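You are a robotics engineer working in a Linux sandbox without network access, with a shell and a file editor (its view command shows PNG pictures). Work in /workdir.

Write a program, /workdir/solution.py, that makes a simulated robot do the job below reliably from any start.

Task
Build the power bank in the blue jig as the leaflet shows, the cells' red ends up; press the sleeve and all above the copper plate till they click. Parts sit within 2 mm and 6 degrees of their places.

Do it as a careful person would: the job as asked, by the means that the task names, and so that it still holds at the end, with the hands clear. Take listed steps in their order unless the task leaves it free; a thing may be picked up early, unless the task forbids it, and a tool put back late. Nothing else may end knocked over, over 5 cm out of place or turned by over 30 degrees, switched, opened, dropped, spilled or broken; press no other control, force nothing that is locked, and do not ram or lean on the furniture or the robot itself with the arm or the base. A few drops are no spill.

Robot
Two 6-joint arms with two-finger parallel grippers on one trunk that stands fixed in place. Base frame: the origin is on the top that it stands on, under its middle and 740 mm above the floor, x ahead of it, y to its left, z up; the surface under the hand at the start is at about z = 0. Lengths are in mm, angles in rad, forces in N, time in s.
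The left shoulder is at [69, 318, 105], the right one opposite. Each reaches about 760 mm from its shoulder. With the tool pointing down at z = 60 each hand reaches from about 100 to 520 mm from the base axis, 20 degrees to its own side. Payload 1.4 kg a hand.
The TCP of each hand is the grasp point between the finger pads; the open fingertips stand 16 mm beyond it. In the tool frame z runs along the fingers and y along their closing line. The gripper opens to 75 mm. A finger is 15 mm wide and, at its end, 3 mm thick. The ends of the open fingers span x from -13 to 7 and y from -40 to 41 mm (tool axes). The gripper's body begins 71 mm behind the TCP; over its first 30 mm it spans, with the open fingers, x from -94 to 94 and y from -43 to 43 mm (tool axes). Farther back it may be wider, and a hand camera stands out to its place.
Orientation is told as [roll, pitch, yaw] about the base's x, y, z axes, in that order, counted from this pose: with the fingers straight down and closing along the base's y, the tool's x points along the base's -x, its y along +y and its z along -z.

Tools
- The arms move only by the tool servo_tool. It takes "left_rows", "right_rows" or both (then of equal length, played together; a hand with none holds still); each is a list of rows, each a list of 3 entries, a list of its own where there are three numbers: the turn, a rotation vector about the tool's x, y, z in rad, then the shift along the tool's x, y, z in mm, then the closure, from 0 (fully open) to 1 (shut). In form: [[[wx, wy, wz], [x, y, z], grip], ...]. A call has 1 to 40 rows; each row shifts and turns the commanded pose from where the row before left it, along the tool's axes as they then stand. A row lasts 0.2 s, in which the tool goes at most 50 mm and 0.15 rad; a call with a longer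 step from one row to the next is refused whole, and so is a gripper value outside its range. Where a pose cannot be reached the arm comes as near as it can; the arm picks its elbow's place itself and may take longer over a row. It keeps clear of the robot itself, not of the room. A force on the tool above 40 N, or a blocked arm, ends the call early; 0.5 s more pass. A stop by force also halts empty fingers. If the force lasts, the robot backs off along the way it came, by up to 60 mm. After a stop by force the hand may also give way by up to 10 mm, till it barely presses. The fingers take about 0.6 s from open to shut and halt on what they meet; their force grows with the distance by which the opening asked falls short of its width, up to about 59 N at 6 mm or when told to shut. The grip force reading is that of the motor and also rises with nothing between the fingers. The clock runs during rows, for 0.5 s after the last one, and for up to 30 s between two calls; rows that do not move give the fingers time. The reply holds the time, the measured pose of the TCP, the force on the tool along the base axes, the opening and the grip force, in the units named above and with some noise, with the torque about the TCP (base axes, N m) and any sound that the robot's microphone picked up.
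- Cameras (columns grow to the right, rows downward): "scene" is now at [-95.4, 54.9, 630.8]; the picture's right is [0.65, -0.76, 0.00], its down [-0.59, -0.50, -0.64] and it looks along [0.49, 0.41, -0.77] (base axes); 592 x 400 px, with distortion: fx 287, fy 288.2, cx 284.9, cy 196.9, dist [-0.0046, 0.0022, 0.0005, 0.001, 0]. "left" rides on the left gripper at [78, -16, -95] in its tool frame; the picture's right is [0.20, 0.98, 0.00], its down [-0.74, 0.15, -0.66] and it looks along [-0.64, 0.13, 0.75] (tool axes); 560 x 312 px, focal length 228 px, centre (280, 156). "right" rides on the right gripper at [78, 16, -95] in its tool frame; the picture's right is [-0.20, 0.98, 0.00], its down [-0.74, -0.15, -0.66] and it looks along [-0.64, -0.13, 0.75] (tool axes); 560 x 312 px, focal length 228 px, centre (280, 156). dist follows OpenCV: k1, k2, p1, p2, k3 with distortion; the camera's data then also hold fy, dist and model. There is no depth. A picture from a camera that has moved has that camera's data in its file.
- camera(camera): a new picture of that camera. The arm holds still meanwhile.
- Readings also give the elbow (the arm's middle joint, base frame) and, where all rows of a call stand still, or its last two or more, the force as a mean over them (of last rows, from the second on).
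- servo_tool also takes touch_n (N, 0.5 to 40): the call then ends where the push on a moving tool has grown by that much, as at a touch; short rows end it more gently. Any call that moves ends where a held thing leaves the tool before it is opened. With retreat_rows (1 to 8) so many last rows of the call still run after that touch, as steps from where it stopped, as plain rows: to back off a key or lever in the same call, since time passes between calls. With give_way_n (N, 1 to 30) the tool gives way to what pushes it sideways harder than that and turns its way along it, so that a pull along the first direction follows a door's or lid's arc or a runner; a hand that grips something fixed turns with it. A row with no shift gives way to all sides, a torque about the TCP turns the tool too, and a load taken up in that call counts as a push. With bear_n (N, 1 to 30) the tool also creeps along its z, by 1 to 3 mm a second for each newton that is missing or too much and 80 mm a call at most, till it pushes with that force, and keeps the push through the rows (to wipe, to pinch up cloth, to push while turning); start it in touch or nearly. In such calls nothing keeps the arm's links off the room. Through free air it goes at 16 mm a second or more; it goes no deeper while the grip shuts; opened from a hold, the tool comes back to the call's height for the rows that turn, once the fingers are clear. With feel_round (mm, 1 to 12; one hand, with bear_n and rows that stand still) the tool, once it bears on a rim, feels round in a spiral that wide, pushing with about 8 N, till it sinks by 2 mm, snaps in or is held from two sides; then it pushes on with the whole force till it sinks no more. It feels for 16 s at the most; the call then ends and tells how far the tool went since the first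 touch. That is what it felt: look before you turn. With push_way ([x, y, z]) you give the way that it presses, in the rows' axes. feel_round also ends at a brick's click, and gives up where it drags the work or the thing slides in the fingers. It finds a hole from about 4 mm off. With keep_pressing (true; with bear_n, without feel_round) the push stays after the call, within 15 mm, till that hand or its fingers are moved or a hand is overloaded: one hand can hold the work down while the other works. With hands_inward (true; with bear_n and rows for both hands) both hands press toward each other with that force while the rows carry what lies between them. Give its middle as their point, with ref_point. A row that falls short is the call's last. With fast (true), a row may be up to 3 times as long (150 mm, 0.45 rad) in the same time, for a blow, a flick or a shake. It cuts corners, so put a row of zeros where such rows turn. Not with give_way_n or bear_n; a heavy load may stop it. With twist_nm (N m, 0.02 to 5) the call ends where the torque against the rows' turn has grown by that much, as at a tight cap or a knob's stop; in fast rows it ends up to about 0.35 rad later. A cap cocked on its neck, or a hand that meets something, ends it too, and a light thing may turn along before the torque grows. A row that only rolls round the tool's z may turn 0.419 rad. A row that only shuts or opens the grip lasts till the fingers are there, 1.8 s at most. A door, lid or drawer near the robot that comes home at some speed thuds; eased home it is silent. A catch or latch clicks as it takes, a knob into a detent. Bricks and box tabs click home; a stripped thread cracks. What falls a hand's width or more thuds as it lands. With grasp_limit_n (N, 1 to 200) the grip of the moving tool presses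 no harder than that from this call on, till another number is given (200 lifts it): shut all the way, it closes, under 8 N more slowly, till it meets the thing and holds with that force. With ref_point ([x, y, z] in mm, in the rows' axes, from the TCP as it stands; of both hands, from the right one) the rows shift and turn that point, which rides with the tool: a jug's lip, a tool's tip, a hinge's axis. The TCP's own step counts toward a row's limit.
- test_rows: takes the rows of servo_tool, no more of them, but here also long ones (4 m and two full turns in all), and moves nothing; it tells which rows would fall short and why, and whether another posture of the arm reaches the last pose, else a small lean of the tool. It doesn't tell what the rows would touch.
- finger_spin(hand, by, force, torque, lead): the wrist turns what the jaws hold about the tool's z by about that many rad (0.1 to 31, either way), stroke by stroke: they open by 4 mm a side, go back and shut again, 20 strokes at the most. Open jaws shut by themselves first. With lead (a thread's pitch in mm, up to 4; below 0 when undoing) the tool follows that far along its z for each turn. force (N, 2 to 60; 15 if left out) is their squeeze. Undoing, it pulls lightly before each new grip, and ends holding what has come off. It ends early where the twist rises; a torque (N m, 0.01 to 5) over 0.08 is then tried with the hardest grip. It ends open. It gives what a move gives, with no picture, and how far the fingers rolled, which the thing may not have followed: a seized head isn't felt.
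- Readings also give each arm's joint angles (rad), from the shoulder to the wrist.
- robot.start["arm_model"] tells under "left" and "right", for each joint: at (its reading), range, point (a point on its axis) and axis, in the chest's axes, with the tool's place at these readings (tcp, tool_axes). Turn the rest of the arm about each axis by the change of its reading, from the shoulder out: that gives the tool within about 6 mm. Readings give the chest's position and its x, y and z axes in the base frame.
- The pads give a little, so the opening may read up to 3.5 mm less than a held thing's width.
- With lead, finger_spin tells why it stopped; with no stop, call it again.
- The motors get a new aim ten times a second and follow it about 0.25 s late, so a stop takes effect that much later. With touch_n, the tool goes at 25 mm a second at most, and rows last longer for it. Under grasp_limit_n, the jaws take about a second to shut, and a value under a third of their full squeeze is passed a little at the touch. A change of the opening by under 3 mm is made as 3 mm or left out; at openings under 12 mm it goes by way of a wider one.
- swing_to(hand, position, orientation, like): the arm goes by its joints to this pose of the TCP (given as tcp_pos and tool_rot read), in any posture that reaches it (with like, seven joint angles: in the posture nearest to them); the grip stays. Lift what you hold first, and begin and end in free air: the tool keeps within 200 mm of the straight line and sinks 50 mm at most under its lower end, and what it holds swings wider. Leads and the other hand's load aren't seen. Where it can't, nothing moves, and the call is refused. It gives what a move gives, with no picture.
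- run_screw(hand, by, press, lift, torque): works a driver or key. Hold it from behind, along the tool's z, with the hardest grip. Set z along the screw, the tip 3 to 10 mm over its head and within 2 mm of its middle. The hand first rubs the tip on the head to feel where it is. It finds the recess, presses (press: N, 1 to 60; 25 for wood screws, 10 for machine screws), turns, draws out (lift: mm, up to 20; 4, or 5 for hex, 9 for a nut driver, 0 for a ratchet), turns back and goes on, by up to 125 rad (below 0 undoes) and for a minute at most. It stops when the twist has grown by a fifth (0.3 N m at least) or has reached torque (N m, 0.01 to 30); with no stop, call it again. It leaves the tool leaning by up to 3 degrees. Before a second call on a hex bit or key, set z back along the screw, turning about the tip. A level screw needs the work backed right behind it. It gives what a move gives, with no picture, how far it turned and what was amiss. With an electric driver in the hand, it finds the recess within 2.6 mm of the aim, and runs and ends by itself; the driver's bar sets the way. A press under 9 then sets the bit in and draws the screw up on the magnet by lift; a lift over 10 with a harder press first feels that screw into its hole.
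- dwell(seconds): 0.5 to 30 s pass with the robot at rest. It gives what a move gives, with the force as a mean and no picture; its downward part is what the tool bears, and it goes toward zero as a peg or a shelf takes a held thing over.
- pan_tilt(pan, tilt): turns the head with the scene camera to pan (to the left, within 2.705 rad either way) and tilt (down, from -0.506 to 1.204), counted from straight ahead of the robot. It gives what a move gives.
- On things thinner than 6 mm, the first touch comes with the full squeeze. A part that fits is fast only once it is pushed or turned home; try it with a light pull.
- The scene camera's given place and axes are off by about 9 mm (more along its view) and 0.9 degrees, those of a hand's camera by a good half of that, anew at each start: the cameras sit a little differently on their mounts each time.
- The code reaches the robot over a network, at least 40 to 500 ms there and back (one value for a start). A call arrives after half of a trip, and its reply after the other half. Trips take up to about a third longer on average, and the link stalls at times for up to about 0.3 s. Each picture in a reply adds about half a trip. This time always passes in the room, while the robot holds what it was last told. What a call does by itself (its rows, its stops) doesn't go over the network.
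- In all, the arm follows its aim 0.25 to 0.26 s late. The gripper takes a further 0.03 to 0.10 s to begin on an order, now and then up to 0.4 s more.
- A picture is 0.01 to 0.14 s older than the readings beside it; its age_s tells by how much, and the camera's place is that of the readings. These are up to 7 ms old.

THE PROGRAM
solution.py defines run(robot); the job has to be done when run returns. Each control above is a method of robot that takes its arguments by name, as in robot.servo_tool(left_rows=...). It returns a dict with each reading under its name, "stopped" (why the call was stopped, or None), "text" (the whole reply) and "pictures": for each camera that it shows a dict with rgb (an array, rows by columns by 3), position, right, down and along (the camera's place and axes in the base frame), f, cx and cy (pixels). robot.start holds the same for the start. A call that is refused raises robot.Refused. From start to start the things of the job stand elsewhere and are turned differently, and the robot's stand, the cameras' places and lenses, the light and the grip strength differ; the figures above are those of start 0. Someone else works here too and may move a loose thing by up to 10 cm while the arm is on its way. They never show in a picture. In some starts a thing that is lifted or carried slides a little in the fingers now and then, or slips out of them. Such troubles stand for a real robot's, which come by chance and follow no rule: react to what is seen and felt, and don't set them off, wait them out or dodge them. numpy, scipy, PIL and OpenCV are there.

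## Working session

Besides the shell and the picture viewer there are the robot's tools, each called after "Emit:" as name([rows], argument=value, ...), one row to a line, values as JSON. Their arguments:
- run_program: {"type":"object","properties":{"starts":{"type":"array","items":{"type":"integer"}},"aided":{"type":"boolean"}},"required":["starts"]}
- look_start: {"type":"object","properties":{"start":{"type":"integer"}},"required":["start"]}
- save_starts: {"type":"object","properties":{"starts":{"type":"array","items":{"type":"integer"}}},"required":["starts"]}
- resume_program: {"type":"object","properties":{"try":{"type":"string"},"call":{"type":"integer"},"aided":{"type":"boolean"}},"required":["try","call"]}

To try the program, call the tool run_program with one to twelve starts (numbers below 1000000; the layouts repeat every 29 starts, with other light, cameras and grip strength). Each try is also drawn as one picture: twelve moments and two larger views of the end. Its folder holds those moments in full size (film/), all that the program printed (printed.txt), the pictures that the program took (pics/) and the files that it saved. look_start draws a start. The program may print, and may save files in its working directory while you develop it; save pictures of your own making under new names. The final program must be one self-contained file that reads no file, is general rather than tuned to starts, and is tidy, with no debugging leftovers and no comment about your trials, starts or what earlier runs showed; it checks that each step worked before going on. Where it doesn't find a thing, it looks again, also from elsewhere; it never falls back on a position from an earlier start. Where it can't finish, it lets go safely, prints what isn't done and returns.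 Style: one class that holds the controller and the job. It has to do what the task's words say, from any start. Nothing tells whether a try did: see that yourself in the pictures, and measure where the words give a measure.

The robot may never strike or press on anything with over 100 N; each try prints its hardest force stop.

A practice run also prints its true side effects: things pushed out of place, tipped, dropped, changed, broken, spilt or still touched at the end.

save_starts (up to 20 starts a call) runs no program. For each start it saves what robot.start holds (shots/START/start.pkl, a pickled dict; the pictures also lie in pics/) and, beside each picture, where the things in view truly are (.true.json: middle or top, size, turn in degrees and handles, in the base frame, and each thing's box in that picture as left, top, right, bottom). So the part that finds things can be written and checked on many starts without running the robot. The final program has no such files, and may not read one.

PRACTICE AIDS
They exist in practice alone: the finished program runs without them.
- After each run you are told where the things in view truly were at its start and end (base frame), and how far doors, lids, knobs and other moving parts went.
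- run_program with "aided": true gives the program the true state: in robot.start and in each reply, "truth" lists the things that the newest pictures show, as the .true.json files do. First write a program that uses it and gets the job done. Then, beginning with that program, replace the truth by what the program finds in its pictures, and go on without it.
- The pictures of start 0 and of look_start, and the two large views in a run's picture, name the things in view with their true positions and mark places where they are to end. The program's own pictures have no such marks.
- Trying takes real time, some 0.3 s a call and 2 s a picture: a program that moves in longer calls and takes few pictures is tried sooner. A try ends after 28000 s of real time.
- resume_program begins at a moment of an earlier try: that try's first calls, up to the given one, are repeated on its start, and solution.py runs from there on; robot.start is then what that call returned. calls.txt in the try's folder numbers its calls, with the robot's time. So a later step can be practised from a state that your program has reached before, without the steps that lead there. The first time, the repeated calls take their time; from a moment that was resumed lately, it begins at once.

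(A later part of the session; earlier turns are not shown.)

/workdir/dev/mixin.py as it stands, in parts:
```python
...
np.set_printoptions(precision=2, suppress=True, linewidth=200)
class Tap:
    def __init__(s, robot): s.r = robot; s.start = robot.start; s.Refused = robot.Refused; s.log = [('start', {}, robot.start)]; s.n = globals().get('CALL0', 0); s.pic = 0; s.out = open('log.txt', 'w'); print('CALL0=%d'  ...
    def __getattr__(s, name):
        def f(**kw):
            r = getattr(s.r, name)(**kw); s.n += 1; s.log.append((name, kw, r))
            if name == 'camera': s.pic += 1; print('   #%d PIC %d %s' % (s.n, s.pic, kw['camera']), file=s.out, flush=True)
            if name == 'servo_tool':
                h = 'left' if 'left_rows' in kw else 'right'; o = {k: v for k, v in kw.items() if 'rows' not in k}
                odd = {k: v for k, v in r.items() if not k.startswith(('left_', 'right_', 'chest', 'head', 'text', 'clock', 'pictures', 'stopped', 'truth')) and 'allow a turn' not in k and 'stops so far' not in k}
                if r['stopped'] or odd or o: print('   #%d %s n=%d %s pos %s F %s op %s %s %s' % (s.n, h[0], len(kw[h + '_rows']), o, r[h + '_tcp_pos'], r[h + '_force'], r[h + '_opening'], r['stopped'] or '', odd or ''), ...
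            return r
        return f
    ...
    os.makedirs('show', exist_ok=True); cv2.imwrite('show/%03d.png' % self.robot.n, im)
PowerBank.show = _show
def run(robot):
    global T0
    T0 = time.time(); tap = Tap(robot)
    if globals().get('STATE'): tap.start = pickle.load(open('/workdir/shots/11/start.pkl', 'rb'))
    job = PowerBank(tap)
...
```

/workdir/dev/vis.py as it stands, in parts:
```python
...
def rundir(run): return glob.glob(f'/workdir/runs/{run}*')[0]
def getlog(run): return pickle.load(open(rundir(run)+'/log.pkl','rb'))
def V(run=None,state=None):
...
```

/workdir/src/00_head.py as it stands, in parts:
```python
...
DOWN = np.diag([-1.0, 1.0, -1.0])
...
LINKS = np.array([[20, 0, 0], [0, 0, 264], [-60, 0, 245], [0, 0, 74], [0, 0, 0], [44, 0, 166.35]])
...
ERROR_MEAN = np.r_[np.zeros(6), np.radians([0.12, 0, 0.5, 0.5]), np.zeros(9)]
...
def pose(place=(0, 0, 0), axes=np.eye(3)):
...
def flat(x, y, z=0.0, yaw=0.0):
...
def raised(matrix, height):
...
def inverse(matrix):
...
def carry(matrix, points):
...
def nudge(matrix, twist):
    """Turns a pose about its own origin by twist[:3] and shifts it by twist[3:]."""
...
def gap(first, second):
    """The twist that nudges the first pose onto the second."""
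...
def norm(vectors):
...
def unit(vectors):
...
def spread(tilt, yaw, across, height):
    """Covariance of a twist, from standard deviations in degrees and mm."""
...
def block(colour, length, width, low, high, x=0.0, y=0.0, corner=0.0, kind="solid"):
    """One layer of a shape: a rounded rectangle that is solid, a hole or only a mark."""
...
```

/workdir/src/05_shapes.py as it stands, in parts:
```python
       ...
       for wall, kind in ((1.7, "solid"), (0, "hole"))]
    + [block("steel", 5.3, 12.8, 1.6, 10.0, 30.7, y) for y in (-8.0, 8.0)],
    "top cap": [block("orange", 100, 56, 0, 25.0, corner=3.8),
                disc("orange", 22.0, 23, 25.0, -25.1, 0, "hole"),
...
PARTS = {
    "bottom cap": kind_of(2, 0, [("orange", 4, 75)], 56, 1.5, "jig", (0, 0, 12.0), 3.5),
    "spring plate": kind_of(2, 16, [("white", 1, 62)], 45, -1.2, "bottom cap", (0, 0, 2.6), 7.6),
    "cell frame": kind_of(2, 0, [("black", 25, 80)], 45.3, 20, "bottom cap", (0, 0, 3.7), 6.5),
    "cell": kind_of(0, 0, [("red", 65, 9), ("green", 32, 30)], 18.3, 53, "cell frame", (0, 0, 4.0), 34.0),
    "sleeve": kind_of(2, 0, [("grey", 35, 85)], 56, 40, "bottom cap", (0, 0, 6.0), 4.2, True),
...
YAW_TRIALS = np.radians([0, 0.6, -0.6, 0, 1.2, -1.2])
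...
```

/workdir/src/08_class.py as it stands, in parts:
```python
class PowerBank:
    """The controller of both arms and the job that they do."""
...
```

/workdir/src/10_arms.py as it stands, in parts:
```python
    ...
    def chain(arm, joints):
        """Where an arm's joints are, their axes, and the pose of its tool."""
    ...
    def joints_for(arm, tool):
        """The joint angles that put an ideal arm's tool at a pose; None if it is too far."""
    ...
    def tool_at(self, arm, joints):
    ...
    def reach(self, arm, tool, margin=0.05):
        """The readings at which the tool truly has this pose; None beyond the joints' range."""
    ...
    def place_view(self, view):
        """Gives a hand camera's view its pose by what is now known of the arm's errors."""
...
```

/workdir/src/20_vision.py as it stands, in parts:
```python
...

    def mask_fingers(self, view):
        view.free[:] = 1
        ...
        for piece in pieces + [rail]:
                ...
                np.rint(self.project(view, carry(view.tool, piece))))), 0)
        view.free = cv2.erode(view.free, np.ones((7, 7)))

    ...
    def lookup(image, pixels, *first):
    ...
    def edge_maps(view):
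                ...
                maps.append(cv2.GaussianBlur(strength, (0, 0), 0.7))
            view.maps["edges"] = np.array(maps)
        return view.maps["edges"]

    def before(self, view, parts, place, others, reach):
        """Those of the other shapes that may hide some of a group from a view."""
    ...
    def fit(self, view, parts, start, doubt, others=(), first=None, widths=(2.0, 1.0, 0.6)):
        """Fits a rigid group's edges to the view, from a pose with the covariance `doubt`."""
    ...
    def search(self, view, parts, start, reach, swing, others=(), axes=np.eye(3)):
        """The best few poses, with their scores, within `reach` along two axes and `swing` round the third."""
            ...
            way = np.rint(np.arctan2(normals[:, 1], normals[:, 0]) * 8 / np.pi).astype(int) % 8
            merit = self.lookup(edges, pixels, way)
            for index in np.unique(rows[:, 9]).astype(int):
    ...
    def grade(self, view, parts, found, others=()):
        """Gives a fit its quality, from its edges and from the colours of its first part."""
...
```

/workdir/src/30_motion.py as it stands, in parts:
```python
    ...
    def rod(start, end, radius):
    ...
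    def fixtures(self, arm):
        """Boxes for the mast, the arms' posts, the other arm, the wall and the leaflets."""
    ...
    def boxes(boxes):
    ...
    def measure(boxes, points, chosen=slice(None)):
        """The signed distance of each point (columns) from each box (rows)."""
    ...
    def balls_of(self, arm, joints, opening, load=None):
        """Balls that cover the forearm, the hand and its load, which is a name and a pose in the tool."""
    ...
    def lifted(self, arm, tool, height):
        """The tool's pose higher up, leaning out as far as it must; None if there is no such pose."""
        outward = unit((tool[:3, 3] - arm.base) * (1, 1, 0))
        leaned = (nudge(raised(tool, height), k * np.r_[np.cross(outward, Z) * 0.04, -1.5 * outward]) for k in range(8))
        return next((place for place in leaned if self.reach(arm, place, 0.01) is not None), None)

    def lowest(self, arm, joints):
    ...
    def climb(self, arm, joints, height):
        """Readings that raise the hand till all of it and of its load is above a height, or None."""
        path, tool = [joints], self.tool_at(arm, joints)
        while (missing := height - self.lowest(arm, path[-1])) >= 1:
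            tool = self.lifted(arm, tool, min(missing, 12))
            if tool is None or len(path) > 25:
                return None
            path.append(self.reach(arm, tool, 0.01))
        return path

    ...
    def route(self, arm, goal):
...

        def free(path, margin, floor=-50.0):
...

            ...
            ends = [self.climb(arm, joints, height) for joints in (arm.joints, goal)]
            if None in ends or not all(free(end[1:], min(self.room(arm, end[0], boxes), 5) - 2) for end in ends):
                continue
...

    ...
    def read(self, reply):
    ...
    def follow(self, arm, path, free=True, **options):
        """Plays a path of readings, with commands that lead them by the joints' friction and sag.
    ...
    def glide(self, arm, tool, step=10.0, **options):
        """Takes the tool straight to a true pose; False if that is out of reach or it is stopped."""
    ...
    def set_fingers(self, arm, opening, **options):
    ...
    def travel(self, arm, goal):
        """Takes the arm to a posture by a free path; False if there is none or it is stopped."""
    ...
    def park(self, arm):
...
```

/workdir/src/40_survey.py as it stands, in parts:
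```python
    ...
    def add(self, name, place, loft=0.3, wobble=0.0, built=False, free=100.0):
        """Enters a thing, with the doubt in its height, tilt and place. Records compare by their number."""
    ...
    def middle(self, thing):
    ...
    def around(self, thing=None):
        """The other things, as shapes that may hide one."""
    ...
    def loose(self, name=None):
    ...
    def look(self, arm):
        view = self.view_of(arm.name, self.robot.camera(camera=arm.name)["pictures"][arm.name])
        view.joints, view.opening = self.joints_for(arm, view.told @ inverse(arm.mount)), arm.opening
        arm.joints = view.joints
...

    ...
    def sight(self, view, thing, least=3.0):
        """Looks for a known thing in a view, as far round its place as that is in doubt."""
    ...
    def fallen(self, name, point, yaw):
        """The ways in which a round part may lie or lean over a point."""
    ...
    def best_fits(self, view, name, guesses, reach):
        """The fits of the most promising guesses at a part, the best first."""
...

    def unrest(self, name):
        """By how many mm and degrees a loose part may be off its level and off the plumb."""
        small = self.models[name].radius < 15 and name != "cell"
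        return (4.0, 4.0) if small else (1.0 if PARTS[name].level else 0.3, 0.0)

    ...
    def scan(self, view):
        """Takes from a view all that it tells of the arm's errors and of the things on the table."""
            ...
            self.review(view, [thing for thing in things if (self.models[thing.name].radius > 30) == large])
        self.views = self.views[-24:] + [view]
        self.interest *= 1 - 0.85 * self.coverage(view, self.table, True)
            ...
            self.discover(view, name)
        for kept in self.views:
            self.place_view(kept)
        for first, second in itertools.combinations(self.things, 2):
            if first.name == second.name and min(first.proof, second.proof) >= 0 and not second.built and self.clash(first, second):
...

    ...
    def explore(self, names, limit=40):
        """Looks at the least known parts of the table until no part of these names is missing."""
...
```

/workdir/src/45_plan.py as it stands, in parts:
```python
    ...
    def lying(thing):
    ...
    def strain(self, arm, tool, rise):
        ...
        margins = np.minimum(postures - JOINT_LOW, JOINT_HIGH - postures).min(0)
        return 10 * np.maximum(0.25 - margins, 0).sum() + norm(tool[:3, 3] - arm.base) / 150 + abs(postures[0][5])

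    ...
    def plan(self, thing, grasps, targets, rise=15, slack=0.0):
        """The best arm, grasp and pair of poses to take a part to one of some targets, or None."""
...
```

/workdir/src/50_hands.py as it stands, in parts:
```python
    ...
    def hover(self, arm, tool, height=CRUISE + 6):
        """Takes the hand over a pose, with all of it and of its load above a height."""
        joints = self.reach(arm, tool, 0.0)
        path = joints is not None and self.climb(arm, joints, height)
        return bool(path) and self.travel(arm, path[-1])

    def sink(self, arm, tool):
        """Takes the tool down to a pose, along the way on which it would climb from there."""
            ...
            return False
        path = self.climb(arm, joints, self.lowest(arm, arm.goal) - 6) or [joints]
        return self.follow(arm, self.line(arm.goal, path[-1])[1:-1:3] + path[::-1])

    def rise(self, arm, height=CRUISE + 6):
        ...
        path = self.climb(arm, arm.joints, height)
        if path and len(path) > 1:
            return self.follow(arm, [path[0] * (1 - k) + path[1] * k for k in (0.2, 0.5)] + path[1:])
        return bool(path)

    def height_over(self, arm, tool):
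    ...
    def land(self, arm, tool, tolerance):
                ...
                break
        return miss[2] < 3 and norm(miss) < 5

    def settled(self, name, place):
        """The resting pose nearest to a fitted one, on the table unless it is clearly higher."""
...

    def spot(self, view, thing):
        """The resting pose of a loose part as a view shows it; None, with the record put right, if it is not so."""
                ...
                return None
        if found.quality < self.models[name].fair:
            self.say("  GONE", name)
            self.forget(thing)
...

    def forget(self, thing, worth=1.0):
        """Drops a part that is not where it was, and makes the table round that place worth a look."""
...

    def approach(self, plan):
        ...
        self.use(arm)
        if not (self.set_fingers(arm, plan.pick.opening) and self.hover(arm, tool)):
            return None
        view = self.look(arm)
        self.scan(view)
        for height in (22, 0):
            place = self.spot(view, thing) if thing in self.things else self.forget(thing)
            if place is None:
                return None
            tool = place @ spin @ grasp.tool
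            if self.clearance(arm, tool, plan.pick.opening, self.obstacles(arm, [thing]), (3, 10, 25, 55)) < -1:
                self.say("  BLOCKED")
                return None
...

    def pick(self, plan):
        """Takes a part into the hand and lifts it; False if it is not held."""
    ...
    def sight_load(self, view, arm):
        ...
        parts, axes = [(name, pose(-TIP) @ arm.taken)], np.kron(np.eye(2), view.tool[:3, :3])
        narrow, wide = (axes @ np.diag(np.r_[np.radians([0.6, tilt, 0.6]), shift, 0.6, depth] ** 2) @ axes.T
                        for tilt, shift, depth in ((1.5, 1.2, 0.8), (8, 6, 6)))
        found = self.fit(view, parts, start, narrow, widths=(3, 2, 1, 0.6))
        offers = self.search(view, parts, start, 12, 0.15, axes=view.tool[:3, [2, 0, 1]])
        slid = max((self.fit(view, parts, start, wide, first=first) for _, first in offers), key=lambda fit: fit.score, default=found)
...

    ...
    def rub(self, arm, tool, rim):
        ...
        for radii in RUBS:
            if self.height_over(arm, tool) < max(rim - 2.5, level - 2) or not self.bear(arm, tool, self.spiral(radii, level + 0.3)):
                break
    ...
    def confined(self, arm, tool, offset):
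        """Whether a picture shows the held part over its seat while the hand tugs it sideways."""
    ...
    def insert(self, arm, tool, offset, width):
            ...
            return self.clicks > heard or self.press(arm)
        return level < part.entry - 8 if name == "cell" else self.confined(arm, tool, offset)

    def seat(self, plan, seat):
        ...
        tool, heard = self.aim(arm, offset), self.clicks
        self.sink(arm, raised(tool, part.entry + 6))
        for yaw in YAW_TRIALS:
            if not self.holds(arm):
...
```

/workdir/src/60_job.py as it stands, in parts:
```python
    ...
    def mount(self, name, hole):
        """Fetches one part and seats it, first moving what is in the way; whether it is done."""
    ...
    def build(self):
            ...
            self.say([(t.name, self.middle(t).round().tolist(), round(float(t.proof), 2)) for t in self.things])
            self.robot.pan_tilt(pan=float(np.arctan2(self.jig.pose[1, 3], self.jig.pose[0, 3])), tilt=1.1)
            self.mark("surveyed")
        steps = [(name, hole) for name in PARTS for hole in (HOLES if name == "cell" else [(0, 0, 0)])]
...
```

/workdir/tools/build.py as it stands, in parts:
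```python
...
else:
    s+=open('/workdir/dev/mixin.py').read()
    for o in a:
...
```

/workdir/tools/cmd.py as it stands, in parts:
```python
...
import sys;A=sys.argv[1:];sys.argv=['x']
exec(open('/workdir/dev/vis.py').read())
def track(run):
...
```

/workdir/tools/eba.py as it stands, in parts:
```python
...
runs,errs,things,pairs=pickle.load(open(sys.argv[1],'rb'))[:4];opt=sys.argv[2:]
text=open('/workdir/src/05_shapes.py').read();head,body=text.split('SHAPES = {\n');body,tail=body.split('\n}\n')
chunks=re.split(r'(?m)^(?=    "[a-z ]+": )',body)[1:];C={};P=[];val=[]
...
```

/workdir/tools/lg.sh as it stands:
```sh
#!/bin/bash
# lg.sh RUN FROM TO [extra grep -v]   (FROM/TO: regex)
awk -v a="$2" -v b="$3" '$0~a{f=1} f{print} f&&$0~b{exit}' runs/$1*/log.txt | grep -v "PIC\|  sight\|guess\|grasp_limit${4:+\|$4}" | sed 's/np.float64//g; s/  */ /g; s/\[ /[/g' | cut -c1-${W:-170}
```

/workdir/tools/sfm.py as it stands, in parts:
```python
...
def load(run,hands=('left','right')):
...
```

```bash
cd /workdir && python - <<'E'
import re
def sub(f,a,b,n=1):
    s=open(f).read(); assert a in s,(f,a); open(f,'w').write(s.replace(a,b,n))
sub('src/05_shapes.py','''    + [block("steel", 5.3, 12.8, 1.6, 10.0, 30.7, y) for y in (-8.0, 8.0)],''','''    + [block("steel", 5.3, 12.8, 1.6, 10.0, 30.7, y) for y in (-8.0, 8.0)]
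    + [block("black", 4.0, 11.5, 10.0, 10.0, 30.7, y, kind="mark") for y in (-8.0, 8.0)],''')
sub('src/50_hands.py','''        if found.quality < self.models[name].fair:
            self.say("  GONE", name)''','''        if found.quality < self.models[name].fair and found.score < 0.55:
            self.say("  GONE", name)''')
sub('src/50_hands.py','''for tilt, shift, depth in ((1.5, 1.2, 0.8), (8, 6, 6)))''','''for tilt, shift, depth in ((min(1.5, 30 / abs(PARTS[name].tip)), 1.2, 0.8), (8, 6, 6)))''')
sub('src/50_hands.py','''            if self.height_over(arm, tool) < max(rim - 2.5, level - 2) or not self.bear''','''            if not max(rim - 2.5, level - 2) < self.height_over(arm, tool) < rim + 4 or not self.bear''')
sub('src/50_hands.py','''        return level < part.entry - 8 if name == "cell" else self.confined(arm, tool, offset)''','''        if name in ("cell", "copper plate"):
            return level < 0.6 * part.entry
        return self.confined(arm, tool, offset)''')
sub('src/50_hands.py','''        self.sink(arm, raised(tool, part.entry + 6))
        for yaw in YAW_TRIALS:''','''        aside = self.jig.pose[:3, :3] @ (2, np.copysign(3, offset[1, 3]), 0) * (name == "cell")
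        self.glide(arm, pose(aside + Z * self.height_over(arm, tool)) @ tool) if name == "cell" else None
        self.sink(arm, pose(aside + Z * (part.entry + 6)) @ tool)
        for yaw in YAW_TRIALS if part.turns else (0, 0, 0):''')
sub('src/30_motion.py','''        outward = unit((tool[:3, 3] - arm.base) * (1, 1, 0))
        leaned = (nudge(raised(tool, height), k * np.r_[np.cross(outward, Z) * 0.04, -1.5 * outward]) for k in range(8))''','''        outward = (tool[:3, 3] - arm.base) * (1, 1, 0)
        lean, shift = (0.04, -1.5) if norm(outward) > 190 else (0.025, 2.5)
        leaned = (nudge(raised(tool, height), k * np.r_[np.cross(unit(outward), Z) * lean, shift * unit(outward)]) for k in range(8))''')
sub('src/30_motion.py','''        """Readings that raise the hand till all of it and of its load is above a height, or None."""
        path, tool = [joints], self.tool_at(arm, joints)
        while (missing := height - self.lowest(arm, path[-1])) >= 1:
            tool = self.lifted(arm, tool, min(missing, 12))
            if tool is None or len(path) > 25:
                return None
            path.append(self.reach(arm, tool, 0.01))
        return path''','''        """Readings that raise the hand till all of it and of its load is above a height, as far as it can."""
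        path, tool = [joints], self.tool_at(arm, joints)
        while (missing := height - self.lowest(arm, path[-1])) >= 1 and len(path) < 25:
            tool = self.lifted(arm, tool, min(missing, 12))
            if tool is None:
                break
            path.append(self.reach(arm, tool, 0.01))
        return path''')
sub('src/30_motion.py','''            if None in ends or not all(free(''','''            if not all(free(''')
sub('src/50_hands.py','''        path = joints is not None and self.climb(arm, joints, height)
        return bool(path) and self.travel(arm, path[-1])''','''        return joints is not None and self.travel(arm, self.climb(arm, joints, height)[-1])''')
sub('src/50_hands.py','''self.lowest(arm, arm.goal) - 6) or [joints]''','''self.lowest(arm, arm.goal) - 6)''')
sub('src/50_hands.py','''        if path and len(path) > 1:
            return self.follow(arm, [path[0] * (1 - k) + path[1] * k for k in (0.2, 0.5)] + path[1:])
        return bool(path)''','''        return len(path) < 2 or self.follow(arm, [path[0] * (1 - k) + path[1] * k for k in (0.2, 0.5)] + path[1:])''')
# memory
sub('src/20_vision.py','''            view.maps["edges"] = np.array(maps)''','''            view.maps["edges"] = np.uint8(np.array(maps) * 255)''')
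sub('src/20_vision.py','''            merit = self.lookup(edges, pixels, way)''','''            merit = self.lookup(edges, pixels, way) / 255''')
sub('src/40_survey.py','''        for kept in self.views:
            self.place_view(kept)''','''        for kept in self.views:
            self.place_view(kept)
            kept.maps = {key: value for key, value in kept.maps.items() if key == "edges"}''')
sub('src/40_survey.py','self.views[-24:] + [view]','self.views[-17:] + [view]')
sub('dev/mixin.py','''s.log.append((name, kw, r))''','''s.log.append((name, kw, _pack(r)))''')
sub('dev/mixin.py','''class Tap:''','''def _pack(r):
    if not r.get('pictures'): return r
    return dict(r, pictures={k: dict(p, rgb=None, png=cv2.imencode('.png', np.asarray(p['rgb']))[1]) for k, p in r['pictures'].items()})
class Tap:''')
sub('dev/vis.py','''def getlog(run): return pickle.load(open(rundir(run)+'/log.pkl','rb'))''','''class _P(dict):
    def __getitem__(s,k): return cv2.imdecode(s['png'],1) if k=='rgb' and dict.get(s,'rgb') is None else dict.__getitem__(s,k)
def getlog(run):
    L=pickle.load(open(rundir(run)+'/log.pkl','rb'))
    for n,kw,r in L:
        if r.get('pictures'): r['pictures']={k:_P(p) for k,p in r['pictures'].items()}
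    return L''')
E
cat > /tmp/c.py <<'E'
exec(open('/workdir/dev/vis.py').read())
v=V('019_start31','last')
for h,j,op,nm in (('left',[0.993,-0.199,2.381,0.935,1.55,-0.04],17,'31'),('left',[-1.368,-0.724,2.712,0.321,1.363,-0.154],8,'29')):
    a=v.arms[h];a.errors=ERROR_MEAN*0;j=np.array(j);b=v.balls_of(a,j,op)
    fx=v.boxes(v.fixtures(a));D=v.measure(fx,b[:,:3])-b[:,3]
    for i in np.argsort(D.min(1))[:3]: print(nm,np.linalg.inv(fx.backs[i])[:3,3],fx.halves[i],D[i].min().round(1),D[i].argmin(),b[D[i].argmin()])
    P,_,T=v.chain(a,j);print(P.round(),T[:3,3])
    up=v.boxes([v.rod(P[1],P[2],35)]);print('upper',(v.measure(up,b[6:,:3])-b[6:,3]).min())
E
python /tmp/c.py
```

```text
31 [ 60. 300. 100.] [52. 52. 58.] 11.4 21 [ 97.02 223.83 124.22  19.  ]
31 [ 60. 300.  22.] [38. 38. 22.] 73.8 21 [ 97.02 223.83 124.22  19.  ]
31 [  0.   0. 350.] [ 35.  35. 350.] 115.1 9 [150.78  78.77 121.64  20.  ]
[[ 60. 300. 105.]
 [ 71. 283. 105.]
 [ 42. 327. 364.]
 [171. 130. 272.]
 [172. 129. 198.]
 [172. 129. 198.]] [148.61 160.99  30.97]
upper 13.403342865490359
29 [   0.   1093.99    0.  ] [2000.  500. 2000.] 27.3 168 [122.63 566.69 166.31   0.  ]
29 [ 60. 300. 100.] [52. 52. 58.] 29.0 8 [ 83.74 415.46 175.27  38.  ]
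29 [ 60. 300.  22.] [38. 38. 22.] 65.5 21 [ 93.5  413.55  70.14  19.  ]
[[ 60. 300. 105.]
 [ 64. 320. 105.]
 [ 29. 148. 303.]
 [ 79. 392. 258.]
 [ 90. 445. 209.]
 [ 90. 445. 209.]] [135.55 529.83  65.92]
upper 39.33301239835137
```

```bash
cd /workdir && python - <<'E'
def sub(f,a,b,n=1):
    s=open(f).read(); assert a in s,(f,a); open(f,'w').write(s.replace(a,b,n))
sub('src/45_plan.py','''        return 10 * np.maximum(0.25 - margins, 0).sum() + norm''','''        eye, wrist = carry(tool, [(78, 0, -95), -LINKS[5]]) - arm.base - Z * 105
        cramped = 0.3 * max(108 - norm(eye), 0) + 0.2 * max(215 - norm(wrist), 0)
        return cramped + 10 * np.maximum(0.25 - margins, 0).sum() + norm''')
sub('src/60_job.py','''            self.robot.pan_tilt(pan=float(np.arctan2(self.jig.pose[1, 3], self.jig.pose[0, 3])), tilt=1.1)
''','''            self.say("blind", self.blind())
''')
sub('dev/mixin.py','''PowerBank.show = _show
''','''PowerBank.show = _show
def _blind(self):
    self.robot.pan_tilt(pan=2.6, tilt=-0.4); self.robot.camera(camera='scene')
PowerBank.blind = _blind
''')
E
cat > dev/x_small.py <<'E'

def _spins(self, name, place):
    turns = PARTS[name].turns or (24 if place[2, 2] > 0.97 else 2)
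    return [place @ flat(0, 0, 0, 2 * np.pi * k / turns) for k in range(turns)]
PowerBank.spins = _spins
_seat = PowerBank.seat
def _seat2(self, plan, seat):
    self.tries = getattr(self, 'tries', 0) + 1
    return _seat(self, plan, seat)
PowerBank.seat = _seat2
_hand = PowerBank.at_hand
PowerBank.at_hand = lambda self, name: _hand(self, name) if getattr(self, 'tries', 0) < 1 else []
def _build(self):
    self.blind(); self.robot.camera(camera='right')
    for name in ('torch', 'button', 'indicator', 'top cap', 'port cover'):
        self.tries = 0
        print(name, self.mount(name, (0, 0, 0))); self.mark('built ' + name)
    self.park(self.busy)
PowerBank.build = _build
E
cat tools/build.py; python tools/build.py resume=019_start29:494 dev/x_small.py
```

```text
"""build.py [final] [resume=RUN:CALL] [extra.py]"""
import sys,glob
s=''.join(open(f).read() for f in sorted(glob.glob('/workdir/src/[0-9]*.py')))
a=sys.argv[1:]
if 'final' in a:
    import re
    s=re.sub(r'(?m)^ *self\.(say|mark|show)\(.*\n','',s)
else:
    s+=open('/workdir/dev/mixin.py').read()
    for o in a:
        if o.startswith('resume='):
            r,c=o[7:].split(':');s+=f"\nSTATE={glob.glob('/workdir/runs/'+r+'*')[0]+'/state_'+c+'.pkl'!r};CALL0={c}\n"
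        if o.startswith('upto='): s+=f'\nUPTO={o[5:]}\n'
        if o.endswith('.py'): s+='\n'+open(o).read()
open('/workdir/solution.py','w').write(s);compile(s,'s','exec');print(len(s.splitlines()),'lines')
2104 lines
```

Emit:
resume_program(try="019_start29", call=494, aided=true)

```text
start 29: the program ran to its end; ended at 1192 s after 232 calls; force stops 0; side effects: none; picture: runs/020_start29/film.png
truly, at the start (base frame, mm): bottom cap middle [365.0, 407.0, 5.0], turned -87.0 degrees; spring plate middle [271.0, 270.0, 18.0], turned -92.0 degrees; cell frame middle [366.0, 498.0, 38.0], turned 179.0 degrees; round cell middle [440.0, 686.0, 33.0], turned 8.0 degrees; round cell middle [390.0, 658.0, 33.0], turned -31.0 degrees; round cell middle [96.0, 573.0, 33.0], turned 85.0 degrees; round cell middle [151.0, 509.0, 33.0], turned -12.0 degrees; round cell middle [399.0, 610.0, 33.0], turned -20.0 degrees; round cell middle [347.0, 594.0, 33.0], turned 9.0 degrees; round cell middle [120.0, 746.0, 33.0], turned 31.0 degrees; copper contact plate middle [349.0, 267.0, 21.0], turned -92.0 degrees; outer sleeve middle [462.0, 578.0, 33.0], turned -82.0 degrees; charging board middle [427.0, 265.0, 21.0], turned -92.0 degrees; charge indicator middle [159.0, 454.0, 6.0], turned 107.0 degrees; torch module middle [491.0, 117.0, 6.0], turned -108.0 degrees; button cap middle [115.0, 164.0, 5.0], turned -119.0 degrees
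truly, at the end (base frame, mm): bottom cap middle [260.0, 410.0, 17.0], turned -90.0 degrees; outer sleeve middle [260.0, 410.0, 52.0], turned -89.0 degrees; charging board middle [260.0, 411.0, 97.0], turned -90.0 degrees; charge indicator middle [260.0, 436.0, 100.0], turned 85.0 degrees; torch module middle [268.0, 406.0, 100.0], turned -21.0 degrees; top cap middle [260.0, 410.0, 94.0], turned -90.0 degrees; port cover middle [260.0, 380.0, 107.0], turned -90.0 degrees
torch True
button False
indicator True
top cap True
port cover True
```

```bash
cd /workdir; python tools/sum.py 020; tools/lg.sh 020 'CALL0' 'XXXX' 'land\|^explore\|stack\| load\| spot' | head -100 | cut -c1-140; python tools/tr.py 020 494 800 button | cut -c1-100 | grep -v "[0-9]  $" | head -50
```

```text
020_start29 torch@525: Pl rrrrrp snap p c0.77 | button@637: ex1 SHIFT(butt) RIVAL MISSED Pl RIVAL MISSED SHIFT(butt) RIVAL MISSED Pl RIVAL MISSED SHIFT(butt) MISSED SHIFT(butt) Pl SLID rpppppppp AGAIN pppppppp AGAIN pppppppp AGAIN | indicator@663: Pl rrrrrp snap p c0.44 | top cap@690: Pc rrrrrpp snap p c0.74 | port cover@725: Pc rrrrr c0.92 p snap p c0.95 | end@726:  | cpu 18 wall 526 
CALL0=494
PLAN torch left 5.91 [491.79 114.83 0.62] [0.14 0. -0.99] 30
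== MARK 512 aimed torch cpu 2 wall 30
 touch [0.16 -0.59 -0.09 -1.3 ]
 rub 8 [0.06 5.7 0.64 -0.8 ]
 rub 8 [0.1 5.31 0.72 -0.72]
 rub 6 [0.06 4.94 1.48 -0.76]
 rub 4 [0.12 3.74 1.58 -0.84]
 rub 0 [0.25 -1.07 0.18 -1.02]
 down 0.0 1.38
 press 7 [-0.78 0.38 -0.86] [-0.1, -1.1, 5.4] 0
 #520 l n=3 {} pos [267.0, 409.6, 116.3] F [-0.7, -0.5, 11.3] op 11.5 {'heard': 'snap'}
 press 13 [-0.86 0.67 -2.19] [-0.7, -0.5, 11.3] 1
 check 0.77 0.77 63 [0.57 -0.47 -0.03 0.13 0.2 0.36]
== MARK 525 built torch cpu 3 wall 85
SHIFT button [119.53 158.55 4.94] ('left', (7.198525358155338), array([153.5, 538.6, 5. ]), (6.123233995736766e-17), array([-0.95, 0. , 0.31
 RIVAL 0.7 -0.04
 MISSED button 27.5
PLAN button left 4.93 [116.04 163.39 0.73] [-0.14 0. -0.99] 27
 RIVAL 0.8 0.18
 MISSED button 27.5
SHIFT button [121.04 156.69 4. ] ('left', (10.940876208532263), array([153.5, 538.6, 5. ]), (6.123233995736766e-17), array([-1., 0., -0.]))
 RIVAL 0.72 -0.24
 MISSED button 27.5
PLAN button left 5.04 [118.66 161.47 -1. ] [-0.14 0. -0.99] 27
 RIVAL 0.77 0.33
 MISSED button 27.5
SHIFT button [108.74 166.23 4. ] ('left', (9.978877425092731), array([148.78, 532.54, 0.87]), (0.984807753012208), array([0.85, 0. , -0.53])
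 MISSED button 27.5
SHIFT button [110.04 166.51 2.78] ('left', (16.240798499961116), array([148.78, 532.54, 0.87]), (0.984807753012208), array([0.85, 0. , -0.53
 put 1.11
PLAN button left 3.63 [149.3 532.87 0. ] [0. 0. -1.] 27
 SLID
== MARK 590 aimed button cpu 11 wall 172
 touch [0.01 0.87 -0.18 -1.93]
 rub 8 [-0.19 5.23 0.14 -3.78]
 down 0.0 -1.38
 press 7 [-1.43 1.26 -0.89] [1.4, -1.4, 7.9] 0
 press 13 [-1.63 1.16 -1.79] [-0.3, -1.0, 13.3] 0
 press 19 [-2.41 0.85 -2.49] [-0.5, -0.4, 18.1] 0
 press 24 [-2.51 0.73 -3.01] [0.3, -0.3, 24.3] 0
 press 28 [-2.61 0.32 -3.94] [-1.3, -1.1, 27.5] 0
 press 31 [-3.16 0.3 -6.53] [-2.4, -1.6, 29.0] 0
 press 33 [-3.92 0.4 -7.3 ] [1.6, -1.1, 33.8] 0
 press 33 [-4.02 0.6 -7.4 ] [0.3, -1.5, 33.8] 0
 AGAIN button
== MARK 604 aimed button cpu 12 wall 215
 touch [0.16 0.69 0.82 -2.55]
 down 0.0 -0.15
 press 7 [0.33 0.21 -2.66] [-0.1, -0.3, 5.5] 0
 press 13 [0.46 0.31 -3.44] [-0.6, -1.0, 13.5] 0
 press 19 [0.78 0.2 -4.33] [-0.4, -0.8, 19.7] 0
 press 24 [0.7 0.5 -4.83] [-0.2, -1.9, 24.0] 0
 press 28 [1.11 -0.1 -5.24] [-0.8, -0.1, 27.1] 0
 press 31 [-0.13 -0.29 -6.89] [-0.3, -1.2, 29.9] 0
 press 33 [-0.28 0.02 -8.55] [0.0, -1.1, 31.1] 0
 press 33 [-0.39 -0.1 -8.87] [-0.8, -1.1, 32.2] 0
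 AGAIN button
== MARK 617 aimed button cpu 12 wall 245
 touch [-0.07 0.58 0.93 -3.02]
 down 0.0 -0.62
 press 7 [0.02 0.6 -2.5 ] [0.5, 1.0, 6.3] 0
 press 13 [-0.25 1.09 -3.41] [0.8, -0.8, 13.5] 0
 press 19 [0.06 1.36 -4.12] [-1.3, -1.9, 18.1] 0
 press 24 [0.28 1.36 -4.62] [-1.6, -1.3, 24.0] 0
 press 28 [0.18 1.15 -5.14] [0.8, -1.0, 27.5] 0
 press 31 [-0.45 0.98 -7.37] [-0.7, -0.6, 28.6] 0
 press 33 [-0.92 0.85 -8.68] [1.9, -0.3, 33.1] 0
 press 33 [-1.21 0.82 -8.62] [-1.1, -0.4, 32.8] 0
 AGAIN button
 put -0.2
== MARK 637 built button cpu 12 wall 288
PLAN indicator left 3.26 [160.36 453.75 1.31] [0. 0. -1.] 37
== MARK 650 aimed indicator cpu 14 wall 303
 touch [-0.02 0.53 0.13 -1.45]
 rub 8 [-0.02 3.97 -0.15 -1.25]
 rub 8 [-0.02 4.35 -0.26 -1.38]
 rub 6 [-0.02 3.08 0.6 -1.52]
 rub 4 [-0.02 2.5 0.08 -1.32]
 rub 0 [0.2 0.24 0.31 -1.24]
 down 0.0 1.16
 press 7 [0.39 0. -0.69] [-0.7, 0.0, 7.1] 0
 #658 l n=3 {} pos [261.4, 442.2, 111.3] F [-1.2, 0.2, 12.6] op 18.3 {'heard': 'snap'}
 press 13 [0.11 0.11 -2.58] [-1.2, 0.2, 12.6] 1
 check 0.44 0.44 120 [-1.62 0.38 -0.25 -0.05 -0.43 0.64]
== MARK 663 built indicator cpu 14 wall 359
PLAN top cap left 6.74 [456.42 402.02 -0.54] [0. 0. -1.] 73
== MARK 676 aimed top cap cpu 16 wall 376
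 touch [-0.11 -0.94 0.02 -1.19]
 rub 8 [-0.42 1.02 -0.38 -0.88]
 rub 8 [-0.7 1.3 -0.34 -0.75]
 rub 6 [-0.31 0.92 -0.19 -0.88]
 rub 4 [-0.2 0.37 -0.02 -1.1 ]
 rub 0 [-0.15 -0.59 -0.25 -1.01]
 down 0.0 2.59
 press 7 [-0.48 1.07 -1.12] [-0.3, 0.3, 6.8] 0
 press 13 [-0.48 1.38 -1.82] [-0.2, 0.4, 12.1] 0
 #685 l n=3 {} pos [260.2, 422.1, 104.1] F [-0.6, -1.6, 17.1] op 54.8 {'heard': 'snap'}
 press 19 [-0.67 1.38 -3.13] [-0.6, -1.6, 17.1] 1
 check 0.74 0.74 391 [-0.3 -0.55 0.4 0.03 -0.32 1.25]
494 start 0 cap [115,164] z[0,10] t90 y-119 
527 camer 0 cap [115,164] z[0,10] t90 y-119 
569 servo 1 cap [116,165] z[0,10] t90 y-120 
570 servo 10 cap [118,157] z[83,93] t88 y173 
571 servo 22 cap [143,530] z[83,98] t9 y-178 
573 servo 7 cap [146,529] z[8,23] t10 y-178 
574 servo 5 cap [146,531] z[0,15] t10 y-178 
576 servo 1 cap [144,531] z[0,14] t0 y-178 
585 servo 1 cap [143,532] z[0,14] t0 y-178 
586 servo 10 cap [143,533] z[85,99] t1 y-178 
587 servo 7 cap [251,398] z[117,131] t1 y152 
589 servo 4 cap [250,396] z[107,121] t4 y151 
591 servo 5 cap [250,396] z[97,112] t4 y151 
592 servo 16 cap [254,395] z[96,110] t5 y151 
593 servo 3 cap [252,397] z[95,110] t5 y151 
594 servo 3 cap [252,396] z[95,109] t5 y151 
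595 servo 3 cap [251,396] z[94,109] t5 y151 
597 servo 3 cap [251,396] z[94,108] t4 y151 
601 servo 3 cap [250,394] z[97,112] t4 y151 
602 servo 2 cap [248,392] z[96,110] t4 y151 
603 servo 3 cap [249,396] z[106,120] t4 y151 
605 servo 5 cap [250,397] z[97,111] t4 y153 
606 servo 3 cap [249,397] z[95,110] t5 y153 
607 servo 3 cap [249,397] z[95,109] t5 y153 
608 servo 3 cap [249,397] z[94,109] t5 y153 
610 servo 3 cap [250,397] z[94,109] t5 y153 
613 servo 3 cap [249,397] z[94,108] t5 y153 
614 servo 3 cap [247,395] z[96,111] t5 y153 
615 servo 2 cap [245,395] z[95,110] t5 y153 
616 servo 3 cap [249,397] z[105,120] t4 y153 
618 servo 5 cap [249,398] z[97,111] t5 y151 
619 servo 3 cap [249,398] z[95,109] t5 y151 
620 servo 3 cap [248,398] z[94,109] t5 y151 
623 servo 3 cap [249,398] z[94,109] t4 y151 
625 servo 3 cap [248,398] z[94,108] t4 y151 
627 servo 3 cap [246,395] z[98,112] t5 y152 
628 servo 2 cap [245,393] z[97,112] t5 y152 
629 servo 3 cap [248,397] z[106,121] t4 y152 
630 servo 4 cap [248,398] z[120,135] t5 y152 
631 servo 7 cap [143,532] z[88,103] t4 y-178 
633 servo 7 cap [143,531] z[10,24] t5 y-177 
634 servo 5 cap [143,533] z[0,14] t5 y-177 
635 servo 2 cap [144,535] z[0,15] t4 y-177 
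636 servo 1 cap [144,535] z[0,14] t0 y-177 
```

```bash
cd /workdir && tools/lg.sh 020 'MARK 525' 'MARK 590' '^explore\|stack' | cut -c1-150; ls runs/020_start29/show | tr '\n' ' '; python - <<'E'
import pickle
L=pickle.load(open('/workdir/runs/020_start29/log.pkl','rb'))
for i in (560,561,562,563,568,569): r=L[i-494][2]; print(i,r.get('left_tcp_pos'),r.get('left_tool_rot'),r.get('left_opening'))
E
```

```text
== MARK 525 built torch cpu 3 wall 85
SHIFT button [119.53 158.55 4.94] ('left', (7.198525358155338), array([153.5, 538.6, 5. ]), (6.123233995736766e-17), array([-0.95, 0. , 0.31]))
 spot button 0.64 1.0 [0.85 0.97 0.15 -0.6 0.27 -0.31]
 spot button 0.58 1.0 [-2.18 -2.21 0.49 0.07 0.07 -0.28]
 RIVAL 0.7 -0.04
 MISSED button 27.5
PLAN button left 4.93 [116.04 163.39 0.73] [-0.14 0. -0.99] 27
 spot button 0.56 1.0 [-11.49 -2. 0.83 -0.21 -0.31 -3.63]
 RIVAL 0.8 0.18
 MISSED button 27.5
SHIFT button [121.04 156.69 4. ] ('left', (10.940876208532263), array([153.5, 538.6, 5. ]), (6.123233995736766e-17), array([-1., 0., -0.]))
 spot button 0.52 1.0 [-9.79 -18.33 -1.7 3.48 -1.5 -4.46]
 RIVAL 0.72 -0.24
 MISSED button 27.5
PLAN button left 5.04 [118.66 161.47 -1. ] [-0.14 0. -0.99] 27
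 spot button 0.72 1.0 [-3.94 25.26 2.9 -0.08 0.63 2.02]
 RIVAL 0.77 0.33
 MISSED button 27.5
SHIFT button [108.74 166.23 4. ] ('left', (9.978877425092731), array([148.78, 532.54, 0.87]), (0.984807753012208), array([0.85, 0. , -0.53]))
 spot button 0.81 1.0 [-0.17 -0.09 -0.09 -0.9 0.21 -1.49]
 spot button 0.74 1.0 [-0.79 -1.61 0.46 -0.41 -0.34 -0.11]
 land [0.24 -0.27 3.4 ]
 land [-0.15 -0.56 3.31]
 land [0.14 -0.36 3.3 ]
 land [0.14 -0.36 3.3 ]
 MISSED button 27.5
SHIFT button [110.04 166.51 2.78] ('left', (16.240798499961116), array([148.78, 532.54, 0.87]), (0.984807753012208), array([0.85, 0. , -0.53]))
 spot button 0.8 0.84 [-0.06 0.32 1.14 -0.73 -0.25 0.24]
 spot button 0.78 1.0 [-0.51 -1.39 -0.57 0.02 -0.13 -0.68]
 land [0.01 0.12 2.91]
 land [-0.09 0.12 2.91]
 land [-0.09 0.12 2.81]
 land [-0.09 0.12 2.81]
 load button 0.84 23 [-0.18 -1.3 0.22 0.68 0.49 -0.2 ] wide 0.91 14 [-0.1 -6.38 0.1 1.69 0.28 -1.99]
 put 1.11
PLAN button left 3.63 [149.3 532.87 0. ] [0. 0. -1.] 27
 spot button 0.61 1.0 [2.28 -1.92 12.03 0.75 0.99 -1.16]
 spot button 0.38 1.0 [2.65 0.68 -9.62 0.06 1.95 -0.94]
 land [-0.38 0.16 0.92]
 load button 0.0 0 [0. 0. 0. 0. 0. -0.] wide 0.92 7 [-0.02 -4.48 -0. 0.04 0.94 -0.34]
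 SLID
 load button 0.91 6 [0.13 0.13 0. -0.05 0.19 0.2 ] wide 0.93 7 [0.08 1.18 0. -1.27 0.31 1.78]
== MARK 590 aimed button cpu 11 wall 172
500.png 502.png 510.png 512.png 525.png 530.png 532.png 537.png 541.png 545.png 549.png 551.png 561.png 563.png 572.png 580.png 582.png 588.png 590.png 604.png 617.png 632.png 640.png 642.png 648.png 650.png 663.png 666.png 668.png 674.png 676.png 690.png 693.png 695.png 701.png 703.png 711.png 716.png 725.png 560 [118.6, 155.6, 95.9] [0.06, 0.524, -0.472] 21.4
561 None None None
562 [118.7, 155.9, 33.2] [0.061, 0.524, -0.435] 21.4
563 None None None
568 [118.2, 155.7, 15.1] [0.058, 0.529, -0.466] 21.4
569 [117.9, 155.7, 15.0] [0.061, 0.529, -0.468] 8.4
```

```bash
cd /workdir && python tools/sh.py 020 530 532 537 541 545 549 551 580 582 588 590 604 crop=440,190,700,430 cols=4 sc=1.4
```

```text
(no output)
```

View /workdir/view/a.png

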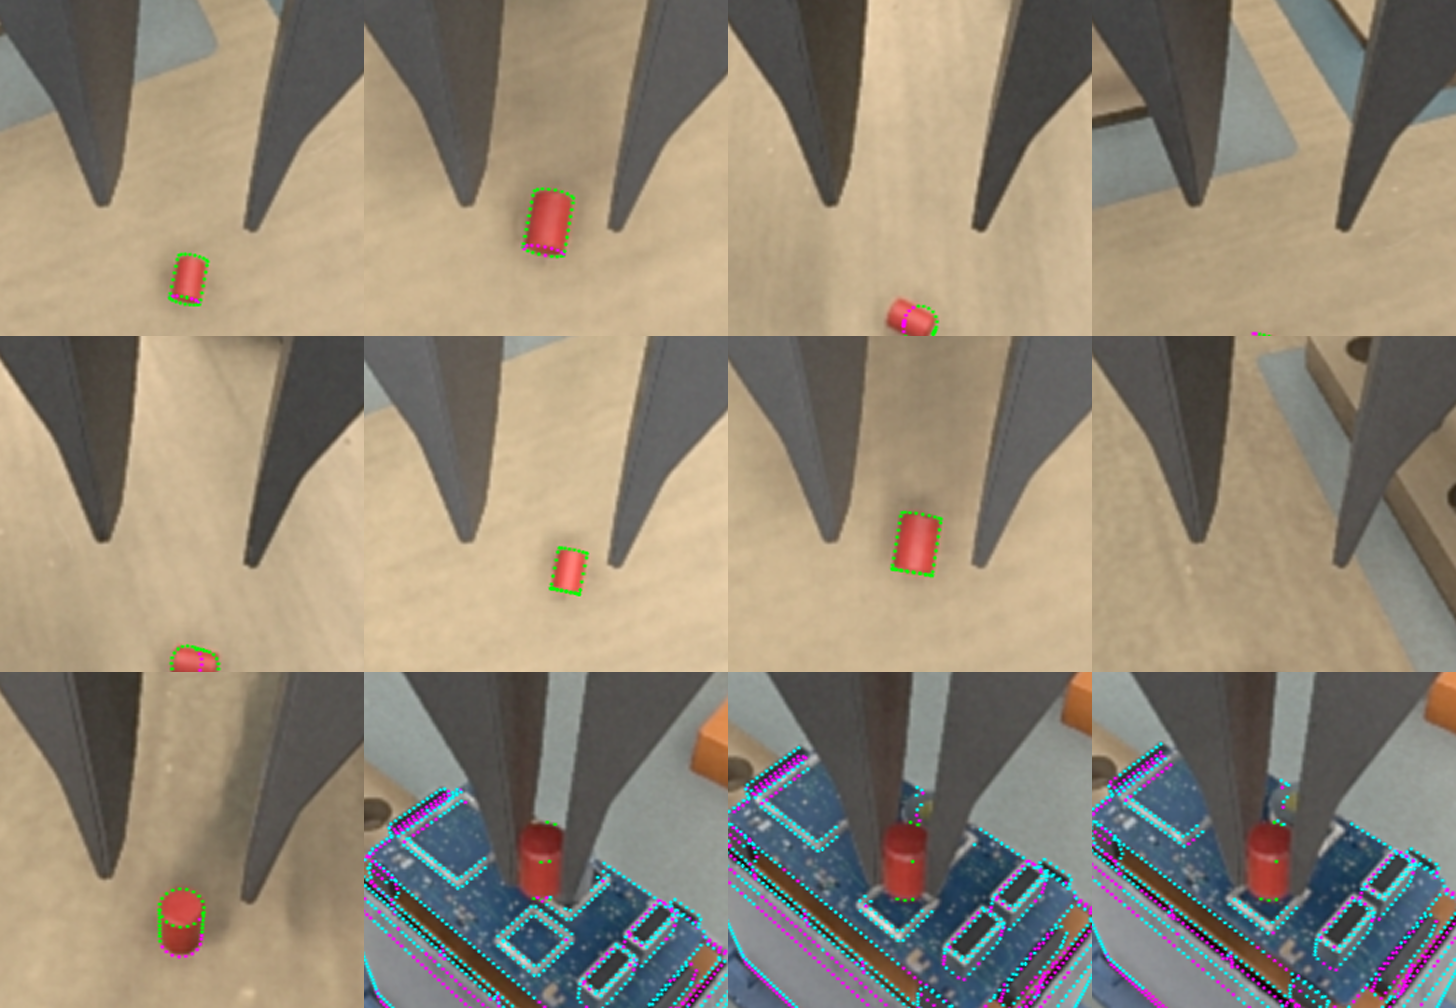

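```bash
cd /workdir && python - <<'E'
def sub(f,a,b,n=1):
    s=open(f).read(); assert a in s,(f,a); open(f,'w').write(s.replace(a,b,n))
s=open('src/50_hands.py').read()
a=s.index('    def spot(self, view, thing):'); b=s.index('    def forget(')
s=s[:a]+'''    def agree(self, views, name, place):
        """The pose near a given one that best explains several views of a part, with its mean quality."""
        parts, doubt, qualities = [(name, np.eye(4))], spread(2, 15, 3, 2), []
        for view in views + views[:-1]:
            others = self.before(view, parts, place, self.around(), 10)
            found = self.grade(view, parts, self.fit(view, parts, place, doubt, others), others)
            place, doubt = found.pose, found.doubt + spread(0.2, 1, 0.7, 0.5)
            qualities.append(found.quality)
        return Record(pose=place, quality=np.mean(qualities[-len(views):]))

    def stands_so(self, views, thing):
        """Whether views from two sides bear out how a round part rests; if not, its record is put right."""
        name, point = thing.name, self.middle(thing) * (1, 1, 0)
        known, self.things = self.things, [other for other in self.things if other is not thing]
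        guesses = [(place, 0) for place in [flat(*point)] + self.fallen(name, point, np.arctan2(thing.pose[1, 2], thing.pose[0, 2]))]
        own = self.agree(views, name, thing.pose)
        rivals = [self.agree(views, name, self.settled(name, found.pose)) for view in views for found in self.best_fits(view, name, guesses, 6)]
        self.things = known
        best = max([own] + rivals, key=lambda found: found.quality)
        alike = best.pose[:3, 2] @ thing.pose[:3, 2]
        self.say("  stands", own.quality, best.quality, alike, [(round(float(r.quality), 2), round(float(r.pose[:3, 2] @ thing.pose[:3, 2]), 1)) for r in rivals])
        if (abs(alike) if name == "button" else alike) > 0.93 or best.quality < max(own.quality + 0.03, self.models[name].fair):
            return True
        self.say("  RIVAL")
        self.forget(thing, 0)
        self.add(name, self.settled(name, best.pose), *self.unrest(name))
        return False

    def spot(self, view, thing):
        """The resting pose of a loose part as a view shows it; None, and the part is forgotten, if it is gone."""
        found, name = self.sight(view, thing), thing.name
        self.say("  spot", name, found.quality, found.share, gap(thing.pose, found.pose) * [57, 57, 57, 1, 1, 1])
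        self.show(view, [found], "spot " + name)
        if found.quality < self.models[name].fair and found.score < 0.55:
            self.say("  GONE", name)
            self.forget(thing)
            return None
        return self.settled(name, found.pose)

'''+s[b:]
open('src/50_hands.py','w').write(s)
sub('src/50_hands.py','''        if not (self.set_fingers(arm, plan.pick.opening) and self.hover(arm, tool)):
            return None
        view = self.look(arm)
        self.scan(view)
''','''        self.set_fingers(arm, plan.pick.opening)
        restless = not PARTS[thing.name].turns and (thing.name != "cell" or self.lying(thing))
        aslant = restless and any(self.hover(arm, tool @ flat(0, 0, 0, roll)) for roll in (1.2, -1.2, 0.7, -0.7))
        views = [self.look(arm)] if aslant else []
        if not self.hover(arm, tool):
            return None
        view = self.look(arm)
        self.scan(view)
        if restless and thing in self.things and not self.stands_so(views + [view], thing):
            return None
''')
sub('src/50_hands.py','''        return miss[2] < 3 and norm(miss) < 5''','''        return miss[2] < 4.5 and norm(miss[:2]) < 4''')
sub('src/50_hands.py','''        narrow, wide = (axes @ np.diag(np.r_[np.radians([0.6, tilt, 0.6]), shift, 0.6, depth] ** 2) @ axes.T
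                        for tilt, shift, depth in ((min(1.5, 30 / abs(PARTS[name].tip)), 1.2, 0.8), (8, 6, 6)))
        found = self.fit(view, parts, start, narrow, widths=(3, 2, 1, 0.6))
        offers = self.search(view, parts, start, 12, 0.15, axes=view.tool[:3, [2, 0, 1]])''','''        small = self.small(name)
        tilts = (0.5, 0.5) if small else (min(1.5, 30 / abs(PARTS[name].tip)), 8)
        narrow, wide = (axes @ np.diag(np.r_[np.radians([0.6, tilt, 0.6]), shift, 0.6, depth] ** 2) @ axes.T
                        for tilt, shift, depth in zip(tilts, (1.2, 6), (0.8, 6)))
        self.mask_fingers(view, 1)
        found = self.fit(view, parts, start, narrow, widths=(3, 2, 1, 0.6))
        offers = self.search(view, parts, start, 6 if small else 12, 0.15 * (not small), axes=view.tool[:3, [2, 0, 1]])''')
sub('src/20_vision.py','def mask_fingers(self, view):','def mask_fingers(self, view, margin=3):')
sub('src/20_vision.py','cv2.erode(view.free, np.ones((7, 7)))','cv2.erode(view.free, np.ones((2 * margin + 1,) * 2))')
sub('src/40_survey.py','''        small = self.models[name].radius < 15 and name != "cell"
        return (4.0, 4.0) if small else''','''        return (4.0, 4.0) if self.small(name) else''')
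sub('src/40_survey.py','''    def unrest(self, name):''','''    def small(self, name):
        return self.models[name].radius < 15 and name != "cell"

    def unrest(self, name):''')
sub('src/40_survey.py','''view.joints, view.opening = self.joints_for(arm, view.told @ inverse(arm.mount)), arm.opening''','''view.joints = self.joints_for(arm, view.told @ inverse(arm.mount))
        view.opening = arm.opening + 1.6 * bool(arm.held)''')
E
cat > dev/x_small.py <<'E'

def _spins(self, name, place):
    turns = PARTS[name].turns or (24 if place[2, 2] > 0.97 else 2)
    return [place @ flat(0, 0, 0, 2 * np.pi * k / turns) for k in range(turns)]
PowerBank.spins = _spins
_seat = PowerBank.seat
def _seat2(self, plan, seat):
    self.tries = getattr(self, 'tries', 0) + 1
    return _seat(self, plan, seat)
PowerBank.seat = _seat2
_hand = PowerBank.at_hand
PowerBank.at_hand = lambda self, name: _hand(self, name) if getattr(self, 'tries', 0) < 1 else []
PUSHES = (7, 13, 19, 24)
def _build(self):
    self.blind(); self.robot.camera(camera='right')
    self.explore(['button'])
    b = self.loose('button')[0]
    if b.pose[0, 2] * SIGN < 0: b.pose = b.pose @ pose(Z * 14, DOWN); b.level = b.pose[2, 3]; self.sightings = [s for s in self.sightings if not any(k.thing is b for k in s.seen)]
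    print(b.pose[:3, 2])
    for name in ('button',):
        self.tries = 0
        print(name, self.mount(name, (0, 0, 0))); self.mark('built ' + name)
PowerBank.build = _build
SIGN = 1
E
python tools/build.py resume=019_start29:494 dev/x_small.py
```

```text
2135 lines
```

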